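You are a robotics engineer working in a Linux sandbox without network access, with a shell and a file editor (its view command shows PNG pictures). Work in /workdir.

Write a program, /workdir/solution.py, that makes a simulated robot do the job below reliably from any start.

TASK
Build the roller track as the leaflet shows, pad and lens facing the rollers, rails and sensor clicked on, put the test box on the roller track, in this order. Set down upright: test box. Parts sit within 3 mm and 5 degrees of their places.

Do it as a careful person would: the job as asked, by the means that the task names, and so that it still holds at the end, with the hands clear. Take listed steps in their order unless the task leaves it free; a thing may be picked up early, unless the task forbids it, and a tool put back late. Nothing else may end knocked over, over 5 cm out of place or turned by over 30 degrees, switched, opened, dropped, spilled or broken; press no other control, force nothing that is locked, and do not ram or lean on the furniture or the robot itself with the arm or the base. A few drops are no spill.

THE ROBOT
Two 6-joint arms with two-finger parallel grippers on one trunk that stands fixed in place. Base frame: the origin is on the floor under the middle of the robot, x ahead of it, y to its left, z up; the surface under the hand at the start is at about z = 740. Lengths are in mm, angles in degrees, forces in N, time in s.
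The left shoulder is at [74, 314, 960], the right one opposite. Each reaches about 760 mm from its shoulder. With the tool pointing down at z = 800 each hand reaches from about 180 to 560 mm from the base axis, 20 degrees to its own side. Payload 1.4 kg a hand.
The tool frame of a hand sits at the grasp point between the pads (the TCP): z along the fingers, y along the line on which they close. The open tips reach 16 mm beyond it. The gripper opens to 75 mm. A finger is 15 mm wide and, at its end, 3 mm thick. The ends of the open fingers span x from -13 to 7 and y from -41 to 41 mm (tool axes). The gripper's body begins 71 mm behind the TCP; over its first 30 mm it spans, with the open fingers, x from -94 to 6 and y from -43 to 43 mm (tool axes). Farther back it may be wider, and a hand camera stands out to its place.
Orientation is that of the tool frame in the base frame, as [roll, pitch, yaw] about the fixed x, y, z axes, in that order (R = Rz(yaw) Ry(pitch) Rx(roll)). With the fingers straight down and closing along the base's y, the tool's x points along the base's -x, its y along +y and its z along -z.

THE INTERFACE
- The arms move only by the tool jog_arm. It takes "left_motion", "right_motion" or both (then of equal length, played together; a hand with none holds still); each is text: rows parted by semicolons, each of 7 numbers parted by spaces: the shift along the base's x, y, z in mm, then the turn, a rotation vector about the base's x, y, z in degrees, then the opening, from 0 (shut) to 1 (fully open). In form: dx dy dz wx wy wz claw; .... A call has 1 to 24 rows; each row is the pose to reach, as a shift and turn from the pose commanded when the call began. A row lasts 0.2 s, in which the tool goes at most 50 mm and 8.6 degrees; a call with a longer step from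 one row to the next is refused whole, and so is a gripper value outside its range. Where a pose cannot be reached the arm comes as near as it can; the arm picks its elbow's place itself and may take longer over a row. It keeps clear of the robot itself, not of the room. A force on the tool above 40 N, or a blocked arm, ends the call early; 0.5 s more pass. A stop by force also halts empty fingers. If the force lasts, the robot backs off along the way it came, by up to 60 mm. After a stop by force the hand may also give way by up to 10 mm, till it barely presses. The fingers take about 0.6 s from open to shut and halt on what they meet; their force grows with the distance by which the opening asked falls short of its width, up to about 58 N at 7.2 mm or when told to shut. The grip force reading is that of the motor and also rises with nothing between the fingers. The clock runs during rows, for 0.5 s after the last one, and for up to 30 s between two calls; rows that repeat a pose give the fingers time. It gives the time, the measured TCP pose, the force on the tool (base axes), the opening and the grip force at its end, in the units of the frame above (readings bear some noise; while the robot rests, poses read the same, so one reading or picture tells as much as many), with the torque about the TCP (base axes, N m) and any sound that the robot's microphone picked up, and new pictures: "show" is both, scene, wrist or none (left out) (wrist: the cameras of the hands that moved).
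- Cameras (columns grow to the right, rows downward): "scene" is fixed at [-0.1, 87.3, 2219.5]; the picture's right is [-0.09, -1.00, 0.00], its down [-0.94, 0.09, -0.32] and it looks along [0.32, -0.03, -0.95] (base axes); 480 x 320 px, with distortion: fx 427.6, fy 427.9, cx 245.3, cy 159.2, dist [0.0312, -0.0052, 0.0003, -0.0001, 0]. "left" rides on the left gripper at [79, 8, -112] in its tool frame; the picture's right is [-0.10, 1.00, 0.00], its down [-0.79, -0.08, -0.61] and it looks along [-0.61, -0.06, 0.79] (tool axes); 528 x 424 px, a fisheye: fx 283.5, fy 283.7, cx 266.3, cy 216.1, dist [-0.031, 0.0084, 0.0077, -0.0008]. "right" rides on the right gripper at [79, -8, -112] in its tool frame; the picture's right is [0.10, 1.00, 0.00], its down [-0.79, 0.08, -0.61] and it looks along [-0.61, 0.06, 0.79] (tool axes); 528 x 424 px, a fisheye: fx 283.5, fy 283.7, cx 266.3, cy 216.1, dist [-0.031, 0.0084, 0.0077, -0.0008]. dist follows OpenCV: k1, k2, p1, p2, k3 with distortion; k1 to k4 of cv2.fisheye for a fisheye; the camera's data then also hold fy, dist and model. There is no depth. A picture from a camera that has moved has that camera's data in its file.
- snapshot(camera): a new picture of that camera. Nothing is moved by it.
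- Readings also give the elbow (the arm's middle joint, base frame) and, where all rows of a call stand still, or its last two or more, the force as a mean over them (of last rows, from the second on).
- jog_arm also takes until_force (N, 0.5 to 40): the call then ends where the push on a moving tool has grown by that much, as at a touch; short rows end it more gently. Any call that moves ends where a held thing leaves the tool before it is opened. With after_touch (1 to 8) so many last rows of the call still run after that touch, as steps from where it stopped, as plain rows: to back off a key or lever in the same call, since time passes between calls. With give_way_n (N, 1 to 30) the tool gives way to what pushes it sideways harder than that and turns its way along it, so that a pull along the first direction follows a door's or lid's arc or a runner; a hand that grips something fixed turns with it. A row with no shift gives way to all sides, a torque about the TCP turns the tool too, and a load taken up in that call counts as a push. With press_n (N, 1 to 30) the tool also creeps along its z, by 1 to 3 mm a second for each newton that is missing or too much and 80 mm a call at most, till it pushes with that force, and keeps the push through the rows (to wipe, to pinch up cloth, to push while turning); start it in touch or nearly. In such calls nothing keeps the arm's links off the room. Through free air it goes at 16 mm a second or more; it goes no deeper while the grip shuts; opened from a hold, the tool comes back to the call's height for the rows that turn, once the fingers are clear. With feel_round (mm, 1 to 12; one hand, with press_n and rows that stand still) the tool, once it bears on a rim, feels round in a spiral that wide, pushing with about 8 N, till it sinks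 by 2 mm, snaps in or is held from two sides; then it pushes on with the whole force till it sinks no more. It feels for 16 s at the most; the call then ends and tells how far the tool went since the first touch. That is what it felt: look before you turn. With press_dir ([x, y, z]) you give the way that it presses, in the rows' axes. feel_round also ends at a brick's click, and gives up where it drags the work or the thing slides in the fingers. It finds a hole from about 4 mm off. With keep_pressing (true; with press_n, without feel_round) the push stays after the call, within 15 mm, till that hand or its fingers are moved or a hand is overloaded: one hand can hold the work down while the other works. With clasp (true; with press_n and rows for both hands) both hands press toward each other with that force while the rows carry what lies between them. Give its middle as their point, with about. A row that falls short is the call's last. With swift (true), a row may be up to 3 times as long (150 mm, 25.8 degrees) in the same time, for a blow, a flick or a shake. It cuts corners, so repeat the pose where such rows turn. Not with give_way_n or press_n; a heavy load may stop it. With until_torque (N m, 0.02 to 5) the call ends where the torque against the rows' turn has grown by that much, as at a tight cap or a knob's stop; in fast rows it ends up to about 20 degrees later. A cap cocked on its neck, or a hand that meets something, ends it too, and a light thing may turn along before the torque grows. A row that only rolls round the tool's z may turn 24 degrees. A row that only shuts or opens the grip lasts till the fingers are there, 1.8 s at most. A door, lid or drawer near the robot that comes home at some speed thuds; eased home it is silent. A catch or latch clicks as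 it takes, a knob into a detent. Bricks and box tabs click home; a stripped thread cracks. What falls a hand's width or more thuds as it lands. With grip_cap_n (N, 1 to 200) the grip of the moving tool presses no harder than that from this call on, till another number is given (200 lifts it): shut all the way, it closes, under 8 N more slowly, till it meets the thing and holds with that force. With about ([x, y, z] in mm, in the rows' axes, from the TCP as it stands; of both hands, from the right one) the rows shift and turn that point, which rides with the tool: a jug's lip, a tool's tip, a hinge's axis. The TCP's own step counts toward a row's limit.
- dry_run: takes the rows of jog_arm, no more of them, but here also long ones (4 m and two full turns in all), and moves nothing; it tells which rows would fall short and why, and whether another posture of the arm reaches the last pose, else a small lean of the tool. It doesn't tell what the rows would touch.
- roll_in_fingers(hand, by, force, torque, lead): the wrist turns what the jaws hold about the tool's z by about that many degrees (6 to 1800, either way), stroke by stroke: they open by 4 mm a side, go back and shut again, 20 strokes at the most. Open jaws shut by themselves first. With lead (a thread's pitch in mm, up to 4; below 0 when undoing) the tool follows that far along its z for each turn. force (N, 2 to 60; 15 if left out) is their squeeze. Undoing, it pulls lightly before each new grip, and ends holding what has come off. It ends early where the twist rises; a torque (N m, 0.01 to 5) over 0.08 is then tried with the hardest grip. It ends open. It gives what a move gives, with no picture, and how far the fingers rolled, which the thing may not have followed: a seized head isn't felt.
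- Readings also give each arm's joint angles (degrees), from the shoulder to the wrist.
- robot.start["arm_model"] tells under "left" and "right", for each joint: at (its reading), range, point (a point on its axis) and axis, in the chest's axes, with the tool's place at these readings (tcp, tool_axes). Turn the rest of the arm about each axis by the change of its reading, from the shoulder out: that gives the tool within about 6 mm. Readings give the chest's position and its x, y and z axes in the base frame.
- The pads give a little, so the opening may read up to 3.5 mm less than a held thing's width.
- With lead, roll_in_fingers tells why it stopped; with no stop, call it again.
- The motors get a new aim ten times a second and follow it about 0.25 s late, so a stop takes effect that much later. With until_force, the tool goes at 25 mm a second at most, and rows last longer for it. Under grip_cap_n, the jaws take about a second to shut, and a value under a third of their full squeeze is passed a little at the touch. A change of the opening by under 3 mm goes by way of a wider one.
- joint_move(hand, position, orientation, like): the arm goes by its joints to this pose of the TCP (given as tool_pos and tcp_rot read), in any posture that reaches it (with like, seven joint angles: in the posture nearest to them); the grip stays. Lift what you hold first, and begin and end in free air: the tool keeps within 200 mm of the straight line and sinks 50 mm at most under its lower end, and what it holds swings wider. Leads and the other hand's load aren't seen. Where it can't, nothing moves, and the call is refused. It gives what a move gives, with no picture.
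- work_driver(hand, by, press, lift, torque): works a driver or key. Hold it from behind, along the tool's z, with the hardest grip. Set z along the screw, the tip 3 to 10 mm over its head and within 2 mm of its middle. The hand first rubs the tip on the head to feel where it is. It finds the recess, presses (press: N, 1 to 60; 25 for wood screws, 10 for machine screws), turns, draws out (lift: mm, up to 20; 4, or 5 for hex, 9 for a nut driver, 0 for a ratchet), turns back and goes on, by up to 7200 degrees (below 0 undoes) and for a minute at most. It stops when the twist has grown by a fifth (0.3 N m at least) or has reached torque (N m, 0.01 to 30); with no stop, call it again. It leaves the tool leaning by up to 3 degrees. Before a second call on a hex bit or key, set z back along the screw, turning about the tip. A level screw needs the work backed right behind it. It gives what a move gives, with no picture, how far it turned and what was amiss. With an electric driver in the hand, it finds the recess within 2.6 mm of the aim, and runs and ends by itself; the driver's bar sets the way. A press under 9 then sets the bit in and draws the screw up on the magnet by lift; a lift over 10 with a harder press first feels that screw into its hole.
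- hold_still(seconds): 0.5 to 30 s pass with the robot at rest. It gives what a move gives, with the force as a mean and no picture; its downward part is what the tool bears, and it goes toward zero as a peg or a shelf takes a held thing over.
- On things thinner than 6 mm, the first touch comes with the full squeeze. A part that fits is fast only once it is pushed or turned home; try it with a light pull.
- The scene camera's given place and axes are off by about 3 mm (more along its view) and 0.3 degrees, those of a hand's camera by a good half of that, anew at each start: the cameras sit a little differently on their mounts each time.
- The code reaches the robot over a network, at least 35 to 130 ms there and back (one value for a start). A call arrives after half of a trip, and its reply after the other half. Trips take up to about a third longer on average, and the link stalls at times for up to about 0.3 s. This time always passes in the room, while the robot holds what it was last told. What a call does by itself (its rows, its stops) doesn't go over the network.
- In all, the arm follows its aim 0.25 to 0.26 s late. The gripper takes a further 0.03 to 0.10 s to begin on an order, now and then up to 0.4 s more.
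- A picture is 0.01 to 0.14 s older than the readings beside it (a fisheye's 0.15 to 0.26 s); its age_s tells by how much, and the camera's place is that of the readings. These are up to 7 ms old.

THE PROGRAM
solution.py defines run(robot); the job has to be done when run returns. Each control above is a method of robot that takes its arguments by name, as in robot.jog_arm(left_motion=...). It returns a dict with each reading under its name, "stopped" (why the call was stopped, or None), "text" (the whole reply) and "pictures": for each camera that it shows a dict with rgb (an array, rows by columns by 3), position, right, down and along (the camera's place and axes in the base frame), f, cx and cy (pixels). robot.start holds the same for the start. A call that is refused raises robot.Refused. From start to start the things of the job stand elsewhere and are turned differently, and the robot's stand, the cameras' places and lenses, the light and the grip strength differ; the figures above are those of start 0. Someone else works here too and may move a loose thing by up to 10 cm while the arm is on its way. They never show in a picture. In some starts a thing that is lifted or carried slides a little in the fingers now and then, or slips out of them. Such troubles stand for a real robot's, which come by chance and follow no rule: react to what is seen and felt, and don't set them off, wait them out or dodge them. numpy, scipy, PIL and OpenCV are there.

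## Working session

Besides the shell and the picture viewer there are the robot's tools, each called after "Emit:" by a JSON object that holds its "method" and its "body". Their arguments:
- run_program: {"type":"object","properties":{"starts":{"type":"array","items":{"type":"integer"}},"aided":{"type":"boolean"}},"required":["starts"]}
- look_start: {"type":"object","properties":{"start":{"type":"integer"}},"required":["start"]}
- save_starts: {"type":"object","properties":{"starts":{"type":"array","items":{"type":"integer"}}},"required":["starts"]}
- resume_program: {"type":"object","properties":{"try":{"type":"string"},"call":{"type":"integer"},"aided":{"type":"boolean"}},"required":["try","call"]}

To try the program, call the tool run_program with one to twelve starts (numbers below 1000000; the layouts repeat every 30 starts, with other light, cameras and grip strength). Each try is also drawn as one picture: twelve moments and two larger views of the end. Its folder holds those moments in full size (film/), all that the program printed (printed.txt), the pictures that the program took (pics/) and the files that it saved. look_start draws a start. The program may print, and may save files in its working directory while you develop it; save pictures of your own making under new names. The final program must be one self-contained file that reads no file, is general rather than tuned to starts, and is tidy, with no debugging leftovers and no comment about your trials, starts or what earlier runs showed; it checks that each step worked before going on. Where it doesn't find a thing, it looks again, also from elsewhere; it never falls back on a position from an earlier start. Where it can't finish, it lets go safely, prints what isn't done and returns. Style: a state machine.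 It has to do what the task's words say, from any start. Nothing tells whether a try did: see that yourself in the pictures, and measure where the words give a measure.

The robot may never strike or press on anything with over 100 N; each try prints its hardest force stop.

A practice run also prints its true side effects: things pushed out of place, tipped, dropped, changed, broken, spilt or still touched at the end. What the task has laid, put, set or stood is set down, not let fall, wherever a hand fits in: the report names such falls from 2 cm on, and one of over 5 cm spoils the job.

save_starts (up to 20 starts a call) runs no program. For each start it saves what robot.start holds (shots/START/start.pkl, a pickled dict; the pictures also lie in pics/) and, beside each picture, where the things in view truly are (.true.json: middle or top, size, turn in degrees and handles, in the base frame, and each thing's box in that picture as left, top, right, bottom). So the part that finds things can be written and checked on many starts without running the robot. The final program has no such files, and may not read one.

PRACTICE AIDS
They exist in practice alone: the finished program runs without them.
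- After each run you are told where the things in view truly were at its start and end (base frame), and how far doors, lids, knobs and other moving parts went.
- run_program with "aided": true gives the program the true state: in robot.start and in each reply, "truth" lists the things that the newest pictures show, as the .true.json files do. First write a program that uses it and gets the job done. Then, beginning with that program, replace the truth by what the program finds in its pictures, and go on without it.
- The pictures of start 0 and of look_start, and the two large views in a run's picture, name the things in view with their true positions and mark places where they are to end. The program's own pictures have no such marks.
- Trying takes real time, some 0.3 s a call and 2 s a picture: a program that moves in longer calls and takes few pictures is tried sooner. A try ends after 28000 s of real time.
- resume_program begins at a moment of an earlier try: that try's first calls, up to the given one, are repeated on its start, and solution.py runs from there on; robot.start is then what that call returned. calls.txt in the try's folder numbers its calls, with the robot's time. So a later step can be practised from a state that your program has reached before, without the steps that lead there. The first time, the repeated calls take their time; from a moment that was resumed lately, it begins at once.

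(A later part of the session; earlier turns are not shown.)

Emit:
{"method": "run_program", "body": {"starts": [200,201,202,203,204,205,206,207,208,209,210,211], "aided": false}}

```text
start 200: the program ran to its end; ended at 680 s after 433 calls; force stops 0; side effects: none; picture: runs/033_start200/film.png
truly, at the start (base frame, mm): track roller middle [298.0, 452.0, 766.0], turned 155.0 degrees; track roller middle [336.0, 434.0, 766.0], turned 155.0 degrees; track roller middle [412.0, 398.0, 766.0], turned 155.0 degrees; track roller middle [450.0, 381.0, 766.0], turned 155.0 degrees; track roller middle [489.0, 363.0, 766.0], turned 155.0 degrees; brake roller middle [374.0, 416.0, 766.0], turned 155.0 degrees; track roller middle [527.0, 345.0, 766.0], turned 155.0 degrees; end stop middle [445.0, -366.0, 771.0], turned 127.0 degrees; guide rail middle [227.0, 69.0, 753.0], turned 92.0 degrees; guide rail middle [290.0, 92.0, 753.0], turned -100.0 degrees; photo sensor middle [262.0, -323.0, 765.0], turned 90.0 degrees; test box middle [433.0, -242.0, 775.0], turned 170.0 degrees; roller track top [455.0, 59.0, 796.0], turned -90.0 degrees; roller cradle middle [412.0, 399.0, 754.0], turned -115.0 degrees
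truly, at the end (base frame, mm): track roller middle [453.0, -67.0, 784.0], turned -90.0 degrees; track roller middle [454.0, 16.0, 784.0], turned 90.0 degrees; track roller middle [455.0, 59.0, 784.0], turned 90.0 degrees; track roller middle [454.0, 101.0, 784.0], turned -90.0 degrees; track roller middle [454.0, 143.0, 784.0], turned 90.0 degrees; brake roller middle [453.0, -25.0, 784.0], turned 90.0 degrees; track roller middle [454.0, 185.0, 784.0], turned 90.0 degrees; end stop middle [455.0, -100.0, 799.0], turned -90.0 degrees; guide rail middle [388.0, 59.0, 811.0], turned 90.0 degrees; guide rail middle [522.0, 59.0, 811.0], turned -90.0 degrees; photo sensor middle [555.0, -4.0, 823.0], turned -90.0 degrees; test box middle [456.0, 59.0, 831.0], turned -90.0 degrees; roller cradle middle [412.0, 398.0, 754.0], turned -115.0 degrees
The test box is not in its place.
The track is built and the test box is on it.

start 201: the program ran to its end; ended at 741 s after 461 calls; force stops 0; side effects: none; picture: runs/033_start201/film.png
truly, at the start (base frame, mm): track roller middle [353.0, 476.0, 766.0], turned 157.0 degrees; track roller middle [392.0, 460.0, 766.0], turned 157.0 degrees; track roller middle [469.0, 427.0, 766.0], turned 157.0 degrees; track roller middle [508.0, 411.0, 766.0], turned 157.0 degrees; track roller middle [547.0, 395.0, 766.0], turned 157.0 degrees; brake roller middle [431.0, 444.0, 766.0], turned 157.0 degrees; track roller middle [586.0, 378.0, 766.0], turned 157.0 degrees; end stop middle [400.0, -301.0, 771.0], turned -171.0 degrees; guide rail middle [282.0, 136.0, 753.0], turned 95.0 degrees; guide rail middle [341.0, 103.0, 753.0], turned -86.0 degrees; photo sensor middle [501.0, 112.0, 765.0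], turned 54.0 degrees; test box middle [576.0, -178.0, 775.0], turned 57.0 degrees; roller track top [505.0, 109.0, 796.0], turned -90.0 degrees; roller cradle middle [469.0, 428.0, 754.0], turned -113.0 degrees
truly, at the end (base frame, mm): track roller middle [504.0, -17.0, 784.0], turned -90.0 degrees; track roller middle [504.0, 67.0, 784.0], turned 90.0 degrees; track roller middle [504.0, 109.0, 784.0], turned 90.0 degrees; track roller middle [504.0, 151.0, 784.0], turned 90.0 degrees; track roller middle [503.0, 193.0, 784.0], turned 90.0 degrees; brake roller middle [504.0, 25.0, 784.0], turned 90.0 degrees; track roller middle [504.0, 235.0, 784.0], turned 90.0 degrees; end stop middle [506.0, -50.0, 799.0], turned -90.0 degrees; guide rail middle [572.0, 109.0, 811.0], turned -90.0 degrees; guide rail middle [438.0, 109.0, 811.0], turned -90.0 degrees; photo sensor middle [605.0, 46.0, 823.0], turned -90.0 degrees; test box middle [505.0, 110.0, 831.0], turned 90.0 degrees
The test box is not in its place.
The track is built and the test box is on it.

start 202: the program ran to its end; ended at 577 s after 372 calls; force stops 0; side effects: none; picture: runs/033_start202/film.png
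truly, at the start (base frame, mm): track roller middle [289.0, 126.0, 766.0], turned -161.0 degrees; track roller middle [329.0, 139.0, 766.0], turned -161.0 degrees; track roller middle [408.0, 167.0, 766.0], turned -161.0 degrees; track roller middle [448.0, 181.0, 766.0], turned -161.0 degrees; track roller middle [488.0, 194.0, 766.0], turned -161.0 degrees; brake roller middle [369.0, 153.0, 766.0], turned -161.0 degrees; track roller middle [528.0, 208.0, 766.0], turned -161.0 degrees; end stop middle [312.0, -541.0, 771.0], turned 150.0 degrees; guide rail middle [250.0, -143.0, 753.0], turned -87.0 degrees; guide rail middle [329.0, -185.0, 753.0], turned -85.0 degrees; photo sensor middle [579.0, -163.0, 765.0], turned -131.0 degrees; test box middle [429.0, -521.0, 775.0], turned 113.0 degrees; roller track top [455.0, -141.0, 796.0], turned -90.0 degrees; roller cradle middle [408.0, 167.0, 754.0], turned -71.0 degrees
truly, at the end (base frame, mm): track roller middle [454.0, -184.0, 784.0], turned 90.0 degrees; track roller middle [455.0, -267.0, 784.0], turned 90.0 degrees; track roller middle [453.0, -141.0, 784.0], turned -90.0 degrees; track roller middle [454.0, -99.0, 784.0], turned -90.0 degrees; track roller middle [454.0, -57.0, 784.0], turned -90.0 degrees; brake roller middle [453.0, -225.0, 784.0], turned 90.0 degrees; track roller middle [453.0, -15.0, 784.0], turned -90.0 degrees; end stop middle [455.0, -301.0, 799.0], turned -90.0 degrees; guide rail middle [388.0, -141.0, 811.0], turned -90.0 degrees; guide rail middle [522.0, -141.0, 811.0], turned -90.0 degrees; photo sensor middle [555.0, -204.0, 823.0], turned -90.0 degrees; test box middle [455.0, -142.0, 831.0], turned -90.0 degrees; roller track top [455.0, -141.0, 796.0], turned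 -90.0 degrees
The track is built and the test box is on it.

start 203: the program ran to its end; ended at 701 s after 441 calls; force stops 0; side effects: none; picture: runs/033_start203/film.png
truly, at the start (base frame, mm): track roller middle [280.0, 279.0, 766.0], turned -175.0 degrees; track roller middle [322.0, 283.0, 766.0], turned -175.0 degrees; track roller middle [406.0, 291.0, 766.0], turned -175.0 degrees; track roller middle [447.0, 295.0, 766.0], turned -175.0 degrees; track roller middle [489.0, 298.0, 766.0], turned -175.0 degrees; brake roller middle [364.0, 287.0, 766.0], turned -175.0 degrees; track roller middle [531.0, 302.0, 766.0], turned -175.0 degrees; end stop middle [538.0, -367.0, 771.0], turned 26.0 degrees; guide rail middle [322.0, -147.0, 753.0], turned -71.0 degrees; guide rail middle [622.0, 62.0, 753.0], turned -87.0 degrees; photo sensor middle [253.0, -336.0, 765.0], turned -66.0 degrees; test box middle [375.0, -398.0, 775.0], turned 56.0 degrees; roller track top [455.0, -41.0, 796.0], turned -90.0 degrees; roller cradle middle [405.0, 291.0, 754.0], turned -85.0 degrees
truly, at the end (base frame, mm): track roller middle [454.0, 85.0, 784.0], turned -90.0 degrees; track roller middle [454.0, 43.0, 784.0], turned -90.0 degrees; track roller middle [453.0, -167.0, 784.0], turned -90.0 degrees; track roller middle [454.0, -41.0, 784.0], turned -90.0 degrees; track roller middle [454.0, -83.0, 784.0], turned -90.0 degrees; brake roller middle [453.0, -125.0, 784.0], turned -90.0 degrees; track roller middle [454.0, 1.0, 784.0], turned -90.0 degrees; end stop middle [457.0, -200.0, 799.0], turned -90.0 degrees; guide rail middle [522.0, -41.0, 811.0], turned -90.0 degrees; guide rail middle [388.0, -41.0, 811.0], turned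 -90.0 degrees; photo sensor middle [555.0, -104.0, 823.0], turned -90.0 degrees; test box middle [455.0, -40.0, 831.0], turned 90.0 degrees; roller track top [455.0, -41.0, 796.0], turned -90.0 degrees
The track is built and the test box is on it.

start 204: the program ran to its end; ended at 602 s after 377 calls; force stops 0; side effects: none; picture: runs/033_start204/film.png
truly, at the start (base frame, mm): track roller middle [205.0, 213.0, 766.0], turned 178.0 degrees; track roller middle [247.0, 212.0, 766.0], turned 178.0 degrees; track roller middle [331.0, 209.0, 766.0], turned 178.0 degrees; track roller middle [373.0, 208.0, 766.0], turned 178.0 degrees; track roller middle [415.0, 207.0, 766.0], turned 178.0 degrees; brake roller middle [289.0, 210.0, 766.0], turned 178.0 degrees; track roller middle [457.0, 205.0, 766.0], turned 178.0 degrees; end stop middle [476.0, -414.0, 771.0], turned 168.0 degrees; guide rail middle [378.0, 82.0, 753.0], turned -171.0 degrees; guide rail middle [266.0, -192.0, 753.0], turned -91.0 degrees; photo sensor middle [205.0, -204.0, 765.0], turned -105.0 degrees; test box middle [321.0, -419.0, 775.0], turned 92.0 degrees; roller track top [405.0, -91.0, 796.0], turned -90.0 degrees; roller cradle middle [330.0, 209.0, 754.0], turned -92.0 degrees
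truly, at the end (base frame, mm): track roller middle [404.0, 35.0, 784.0], turned 90.0 degrees; track roller middle [405.0, -7.0, 784.0], turned -90.0 degrees; track roller middle [403.0, -217.0, 784.0], turned -90.0 degrees; track roller middle [404.0, -49.0, 784.0], turned -90.0 degrees; track roller middle [403.0, -133.0, 784.0], turned -90.0 degrees; brake roller middle [403.0, -175.0, 784.0], turned 90.0 degrees; track roller middle [404.0, -91.0, 784.0], turned -90.0 degrees; end stop middle [405.0, -250.0, 799.0], turned -90.0 degrees; guide rail middle [338.0, -91.0, 811.0], turned 90.0 degrees; guide rail middle [472.0, -91.0, 811.0], turned -90.0 degrees; photo sensor middle [505.0, -154.0, 823.0], turned -90.0 degrees; test box middle [404.0, -90.0, 831.0], turned -90.0 degrees; roller track top [405.0, -91.0, 796.0], turned -90.0 degrees
The track is built and the test box is on it.

start 205: the program ran to its end; ended at 727 s after 482 calls; force stops 0; side effects: none; picture: runs/033_start205/film.png
truly, at the start (base frame, mm): track roller middle [422.0, 359.0, 766.0], turned -158.0 degrees; track roller middle [461.0, 375.0, 766.0], turned -158.0 degrees; track roller middle [539.0, 406.0, 766.0], turned -158.0 degrees; track roller middle [578.0, 421.0, 766.0], turned -158.0 degrees; track roller middle [617.0, 437.0, 766.0], turned -158.0 degrees; brake roller middle [500.0, 390.0, 766.0], turned -158.0 degrees; track roller middle [656.0, 452.0, 766.0], turned -158.0 degrees; end stop middle [530.0, -223.0, 771.0], turned -98.0 degrees; guide rail middle [284.0, 45.0, 753.0], turned -89.0 degrees; guide rail middle [347.0, 103.0, 753.0], turned -101.0 degrees; photo sensor middle [531.0, -8.0, 765.0], turned -152.0 degrees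; test box middle [418.0, -356.0, 775.0], turned -26.0 degrees; roller track top [505.0, 59.0, 796.0], turned -90.0 degrees; roller cradle middle [538.0, 405.0, 754.0], turned -68.0 degrees
truly, at the end (base frame, mm): track roller middle [503.0, -67.0, 784.0], turned -90.0 degrees; track roller middle [504.0, 17.0, 784.0], turned -90.0 degrees; track roller middle [504.0, 59.0, 784.0], turned -90.0 degrees; track roller middle [503.0, 101.0, 784.0], turned -90.0 degrees; track roller middle [503.0, 143.0, 784.0], turned 90.0 degrees; brake roller middle [503.0, -25.0, 784.0], turned -90.0 degrees; track roller middle [504.0, 185.0, 784.0], turned 90.0 degrees; end stop middle [504.0, -100.0, 799.0], turned -90.0 degrees; guide rail middle [438.0, 59.0, 811.0], turned -90.0 degrees; guide rail middle [572.0, 59.0, 811.0], turned -90.0 degrees; photo sensor middle [605.0, -4.0, 823.0], turned -90.0 degrees; test box middle [506.0, 59.0, 831.0], turned 90.0 degrees
The track is built and the test box is on it.

start 206: the program ran to its end; ended at 648 s after 438 calls; force stops 0; side effects: none; picture: runs/033_start206/film.png
truly, at the start (base frame, mm): track roller middle [316.0, 236.0, 766.0], turned 178.0 degrees; track roller middle [358.0, 235.0, 766.0], turned 178.0 degrees; track roller middle [442.0, 232.0, 766.0], turned 178.0 degrees; track roller middle [484.0, 231.0, 766.0], turned 178.0 degrees; track roller middle [526.0, 230.0, 766.0], turned 178.0 degrees; brake roller middle [400.0, 233.0, 766.0], turned 178.0 degrees; track roller middle [568.0, 228.0, 766.0], turned 178.0 degrees; end stop middle [469.0, -364.0, 771.0], turned -158.0 degrees; guide rail middle [276.0, -112.0, 753.0], turned -89.0 degrees; guide rail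 middle [339.0, -90.0, 753.0], turned -89.0 degrees; photo sensor middle [410.0, -221.0, 765.0], turned -44.0 degrees; test box middle [245.0, -376.0, 775.0], turned -91.0 degrees; roller track top [455.0, -41.0, 796.0], turned -90.0 degrees; roller cradle middle [441.0, 232.0, 754.0], turned -92.0 degrees
truly, at the end (base frame, mm): track roller middle [454.0, 43.0, 784.0], turned -90.0 degrees; track roller middle [453.0, -167.0, 784.0], turned -90.0 degrees; track roller middle [454.0, -83.0, 784.0], turned -90.0 degrees; track roller middle [454.0, -41.0, 784.0], turned -90.0 degrees; track roller middle [454.0, 1.0, 784.0], turned -90.0 degrees; brake roller middle [453.0, -125.0, 784.0], turned -90.0 degrees; track roller middle [453.0, 85.0, 784.0], turned 90.0 degrees; end stop middle [454.0, -200.0, 799.0], turned -90.0 degrees; guide rail middle [522.0, -41.0, 811.0], turned -90.0 degrees; guide rail middle [388.0, -41.0, 811.0], turned -90.0 degrees; photo sensor middle [555.0, -104.0, 823.0], turned -90.0 degrees; test box middle [456.0, -41.0, 831.0], turned 90.0 degrees; roller track top [455.0, -41.0, 796.0], turned -90.0 degrees
The test box is not in its place.
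The track is built and the test box is on it.

start 207: the program ran to its end; ended at 595 s after 393 calls; force stops 0; side effects: none; picture: runs/033_start207/film.png
truly, at the start (base frame, mm): track roller middle [349.0, 332.0, 766.0], turned 152.0 degrees; track roller middle [387.0, 313.0, 766.0], turned 152.0 degrees; track roller middle [461.0, 274.0, 766.0], turned 152.0 degrees; track roller middle [498.0, 254.0, 766.0], turned 152.0 degrees; track roller middle [536.0, 235.0, 766.0], turned 152.0 degrees; brake roller middle [424.0, 293.0, 766.0], turned 152.0 degrees; track roller middle [573.0, 215.0, 766.0], turned 152.0 degrees; end stop middle [360.0, -401.0, 771.0], turned 159.0 degrees; guide rail middle [268.0, -74.0, 753.0], turned -94.0 degrees; guide rail middle [318.0, -68.0, 753.0], turned -93.0 degrees; photo sensor middle [367.0, -265.0, 765.0], turned 108.0 degrees; test box middle [507.0, -331.0, 775.0], turned 150.0 degrees; roller track top [455.0, -41.0, 796.0], turned -90.0 degrees; roller cradle middle [460.0, 274.0, 754.0], turned -118.0 degrees
truly, at the end (base frame, mm): track roller middle [455.0, -42.0, 784.0], turned 90.0 degrees; track roller middle [454.0, -167.0, 784.0], turned -90.0 degrees; track roller middle [454.0, -83.0, 784.0], turned -90.0 degrees; track roller middle [454.0, 1.0, 784.0], turned -90.0 degrees; track roller middle [454.0, 43.0, 784.0], turned 90.0 degrees; brake roller middle [453.0, -125.0, 784.0], turned 90.0 degrees; track roller middle [455.0, 85.0, 784.0], turned 90.0 degrees; end stop middle [456.0, -201.0, 799.0], turned -90.0 degrees; guide rail middle [388.0, -41.0, 811.0], turned -90.0 degrees; guide rail middle [522.0, -41.0, 811.0], turned -90.0 degrees; photo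 sensor middle [555.0, -104.0, 823.0], turned -91.0 degrees; test box middle [455.0, -43.0, 831.0], turned -90.0 degrees; roller track top [455.0, -41.0, 796.0], turned -90.0 degrees
The track is built and the test box is on it.

start 208: the program ran to its end; ended at 709 s after 460 calls; force stops 0; side effects: none; picture: runs/033_start208/film.png
truly, at the start (base frame, mm): track roller middle [327.0, 342.0, 766.0], turned -160.0 degrees; track roller middle [366.0, 356.0, 766.0], turned -160.0 degrees; track roller middle [445.0, 384.0, 766.0], turned -160.0 degrees; track roller middle [485.0, 398.0, 766.0], turned -160.0 degrees; track roller middle [524.0, 412.0, 766.0], turned -160.0 degrees; brake roller middle [406.0, 370.0, 766.0], turned -160.0 degrees; track roller middle [564.0, 426.0, 766.0], turned -160.0 degrees; end stop middle [352.0, -330.0, 771.0], turned 109.0 degrees; guide rail middle [274.0, 46.0, 753.0], turned 86.0 degrees; guide rail middle [480.0, -216.0, 753.0], turned -12.0 degrees; photo sensor middle [448.0, 114.0, 765.0], turned 170.0 degrees; test box middle [570.0, -329.0, 775.0], turned 4.0 degrees; roller track top [455.0, 59.0, 796.0], turned -90.0 degrees; roller cradle middle [445.0, 384.0, 754.0], turned -70.0 degrees
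truly, at the end (base frame, mm): track roller middle [454.0, -67.0, 784.0], turned -90.0 degrees; track roller middle [453.0, 17.0, 784.0], turned -90.0 degrees; track roller middle [454.0, 59.0, 784.0], turned -90.0 degrees; track roller middle [454.0, 101.0, 784.0], turned -90.0 degrees; track roller middle [455.0, 143.0, 784.0], turned -90.0 degrees; brake roller middle [454.0, -25.0, 784.0], turned -90.0 degrees; track roller middle [454.0, 185.0, 784.0], turned -90.0 degrees; end stop middle [454.0, -101.0, 799.0], turned -90.0 degrees; guide rail middle [522.0, 59.0, 811.0], turned 90.0 degrees; guide rail middle [388.0, 59.0, 811.0], turned 90.0 degrees; photo sensor middle [555.0, -4.0, 823.0], turned -90.0 degrees; test box middle [455.0, 59.0, 831.0], turned 90.0 degrees; roller cradle middle [445.0, 384.0, 754.0], turned -70.0 degrees
The test box is not in its place.
The track is built and the test box is on it.

start 209: the program ran to its end; ended at 621 s after 366 calls; force stops 0; side effects: none; picture: runs/033_start209/film.png
truly, at the start (base frame, mm): track roller middle [289.0, 465.0, 766.0], turned 167.0 degrees; track roller middle [330.0, 456.0, 766.0], turned 167.0 degrees; track roller middle [412.0, 438.0, 766.0], turned 167.0 degrees; track roller middle [453.0, 429.0, 766.0], turned 167.0 degrees; track roller middle [494.0, 419.0, 766.0], turned 167.0 degrees; brake roller middle [371.0, 447.0, 766.0], turned 167.0 degrees; track roller middle [535.0, 410.0, 766.0], turned 167.0 degrees; end stop middle [452.0, -152.0, 771.0], turned -4.0 degrees; guide rail middle [179.0, 125.0, 753.0], turned -91.0 degrees; guide rail middle [248.0, 113.0, 753.0], turned -75.0 degrees; photo sensor middle [209.0, -151.0, 765.0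], turned 66.0 degrees; test box middle [314.0, -155.0, 775.0], turned 23.0 degrees; roller track top [405.0, 109.0, 796.0], turned -90.0 degrees; roller cradle middle [411.0, 438.0, 754.0], turned -103.0 degrees
truly, at the end (base frame, mm): track roller middle [403.0, -17.0, 784.0], turned 90.0 degrees; track roller middle [403.0, 67.0, 784.0], turned 90.0 degrees; track roller middle [405.0, 109.0, 784.0], turned 90.0 degrees; track roller middle [405.0, 151.0, 784.0], turned 90.0 degrees; track roller middle [405.0, 193.0, 784.0], turned 90.0 degrees; brake roller middle [406.0, 25.0, 784.0], turned 90.0 degrees; track roller middle [405.0, 235.0, 784.0], turned 90.0 degrees; end stop middle [405.0, -50.0, 799.0], turned -90.0 degrees; guide rail middle [338.0, 109.0, 811.0], turned 90.0 degrees; guide rail middle [472.0, 109.0, 811.0], turned -90.0 degrees; photo sensor middle [505.0, 46.0, 823.0], turned -90.0 degrees; test box middle [406.0, 109.0, 831.0], turned -90.0 degrees
The track is built and the test box is on it.

start 210: the program ran to its end; ended at 625 s after 414 calls; force stops 0; side effects: none; picture: runs/033_start210/film.png
truly, at the start (base frame, mm): track roller middle [408.0, 396.0, 766.0], turned 180.0 degrees; track roller middle [450.0, 396.0, 766.0], turned 180.0 degrees; track roller middle [534.0, 396.0, 766.0], turned 180.0 degrees; track roller middle [576.0, 396.0, 766.0], turned 180.0 degrees; track roller middle [618.0, 396.0, 766.0], turned 180.0 degrees; brake roller middle [492.0, 396.0, 766.0], turned 180.0 degrees; track roller middle [660.0, 396.0, 766.0], turned 180.0 degrees; end stop middle [537.0, -377.0, 771.0], turned -88.0 degrees; guide rail middle [301.0, -61.0, 753.0], turned -100.0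 degrees; guide rail middle [378.0, -21.0, 753.0], turned -85.0 degrees; photo sensor middle [531.0, -167.0, 765.0], turned -114.0 degrees; test box middle [373.0, -326.0, 775.0], turned -161.0 degrees; roller track top [505.0, 59.0, 796.0], turned -90.0 degrees; roller cradle middle [533.0, 396.0, 754.0], turned -90.0 degrees
truly, at the end (base frame, mm): track roller middle [504.0, -67.0, 784.0], turned -90.0 degrees; track roller middle [504.0, 17.0, 784.0], turned 90.0 degrees; track roller middle [504.0, 59.0, 784.0], turned -90.0 degrees; track roller middle [505.0, 101.0, 784.0], turned -90.0 degrees; track roller middle [505.0, 143.0, 784.0], turned 90.0 degrees; brake roller middle [503.0, -25.0, 784.0], turned 90.0 degrees; track roller middle [505.0, 185.0, 784.0], turned -90.0 degrees; end stop middle [505.0, -101.0, 799.0], turned -90.0 degrees; guide rail middle [438.0, 59.0, 811.0], turned -90.0 degrees; guide rail middle [572.0, 59.0, 811.0], turned -90.0 degrees; photo sensor middle [605.0, -4.0, 823.0], turned -90.0 degrees; test box middle [505.0, 59.0, 831.0], turned -90.0 degrees
The track is built and the test box is on it.

start 211: the program ran to its end; ended at 563 s after 384 calls; force stops 0; side effects: none; picture: runs/033_start211/film.png
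truly, at the start (base frame, mm): track roller middle [355.0, 254.0, 766.0], turned -153.0 degrees; track roller middle [392.0, 273.0, 766.0], turned -153.0 degrees; track roller middle [467.0, 311.0, 766.0], turned -153.0 degrees; track roller middle [504.0, 331.0, 766.0], turned -153.0 degrees; track roller middle [541.0, 350.0, 766.0], turned -153.0 degrees; brake roller middle [429.0, 292.0, 766.0], turned -153.0 degrees; track roller middle [579.0, 369.0, 766.0], turned -153.0 degrees; end stop middle [597.0, -441.0, 771.0], turned -117.0 degrees; guide rail middle [292.0, -11.0, 753.0], turned 103.0 degrees; guide rail middle [213.0, -123.0, 753.0], turned -90.0 degrees; photo sensor middle [317.0, -238.0, 765.0], turned -38.0 degrees; test box middle [345.0, -405.0, 775.0], turned 113.0 degrees; roller track top [455.0, -41.0, 796.0], turned -90.0 degrees; roller cradle middle [466.0, 311.0, 754.0], turned -63.0 degrees; leaflet middle [744.0, -113.0, 873.0], turned -102.0 degrees
truly, at the end (base frame, mm): track roller middle [453.0, -167.0, 784.0], turned -90.0 degrees; track roller middle [454.0, -83.0, 784.0], turned -90.0 degrees; track roller middle [454.0, -41.0, 784.0], turned -90.0 degrees; track roller middle [454.0, 1.0, 784.0], turned -90.0 degrees; track roller middle [455.0, 43.0, 784.0], turned -90.0 degrees; brake roller middle [453.0, -125.0, 784.0], turned -90.0 degrees; track roller middle [453.0, 85.0, 784.0], turned 90.0 degrees; end stop middle [455.0, -200.0, 799.0], turned -90.0 degrees; guide rail middle [522.0, -41.0, 811.0], turned 90.0 degrees; guide rail middle [388.0, -41.0, 811.0], turned -90.0 degrees; photo sensor middle [555.0, -104.0, 823.0], turned -90.0 degrees; test box middle [455.0, -39.0, 831.0], turned -90.0 degrees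; roller track top [455.0, -41.0, 796.0], turned -90.0 degrees
The track is built and the test box is on it.
```

```bash
cd /workdir; cmp solution.py runs/033_start200/solution.py && echo same; cp -r dev/src /tmp/src_033; cp solution.py /tmp/solution_033.py; for d in runs/033_start2*; do echo "$d: $(tr '\n' '|' < $d/printed.txt)"; done; head -5 runs/033_start200/calls.txt | cut -c1-200; grep -c . runs/033_start200/calls.txt; grep -i -c "snap\b" runs/033_start200/calls.txt; ls runs/033_start200/film
```

```text
same
runs/033_start200: The test box is not in its place.|The track is built and the test box is on it.|
runs/033_start201: The test box is not in its place.|The track is built and the test box is on it.|
runs/033_start202: The track is built and the test box is on it.|
runs/033_start203: The track is built and the test box is on it.|
runs/033_start204: The track is built and the test box is on it.|
runs/033_start205: The track is built and the test box is on it.|
runs/033_start206: The test box is not in its place.|The track is built and the test box is on it.|
runs/033_start207: The track is built and the test box is on it.|
runs/033_start208: The test box is not in its place.|The track is built and the test box is on it.|
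runs/033_start209: The track is built and the test box is on it.|
runs/033_start210: The track is built and the test box is on it.|
runs/033_start211: The track is built and the test box is on it.|
1 2.9 s jog_arm
2 7.0 s jog_arm
3 7.1 s snapshot
4 14.9 s jog_arm
5 15.8 s jog_arm
433
0
00_0s.png
01_24s.png
02_63s.png
03_88s.png
04_131s.png
05_168s.png
06_232s.png
07_291s.png
08_415s.png
09_516s.png
10_671s.png
11_680s.png
```

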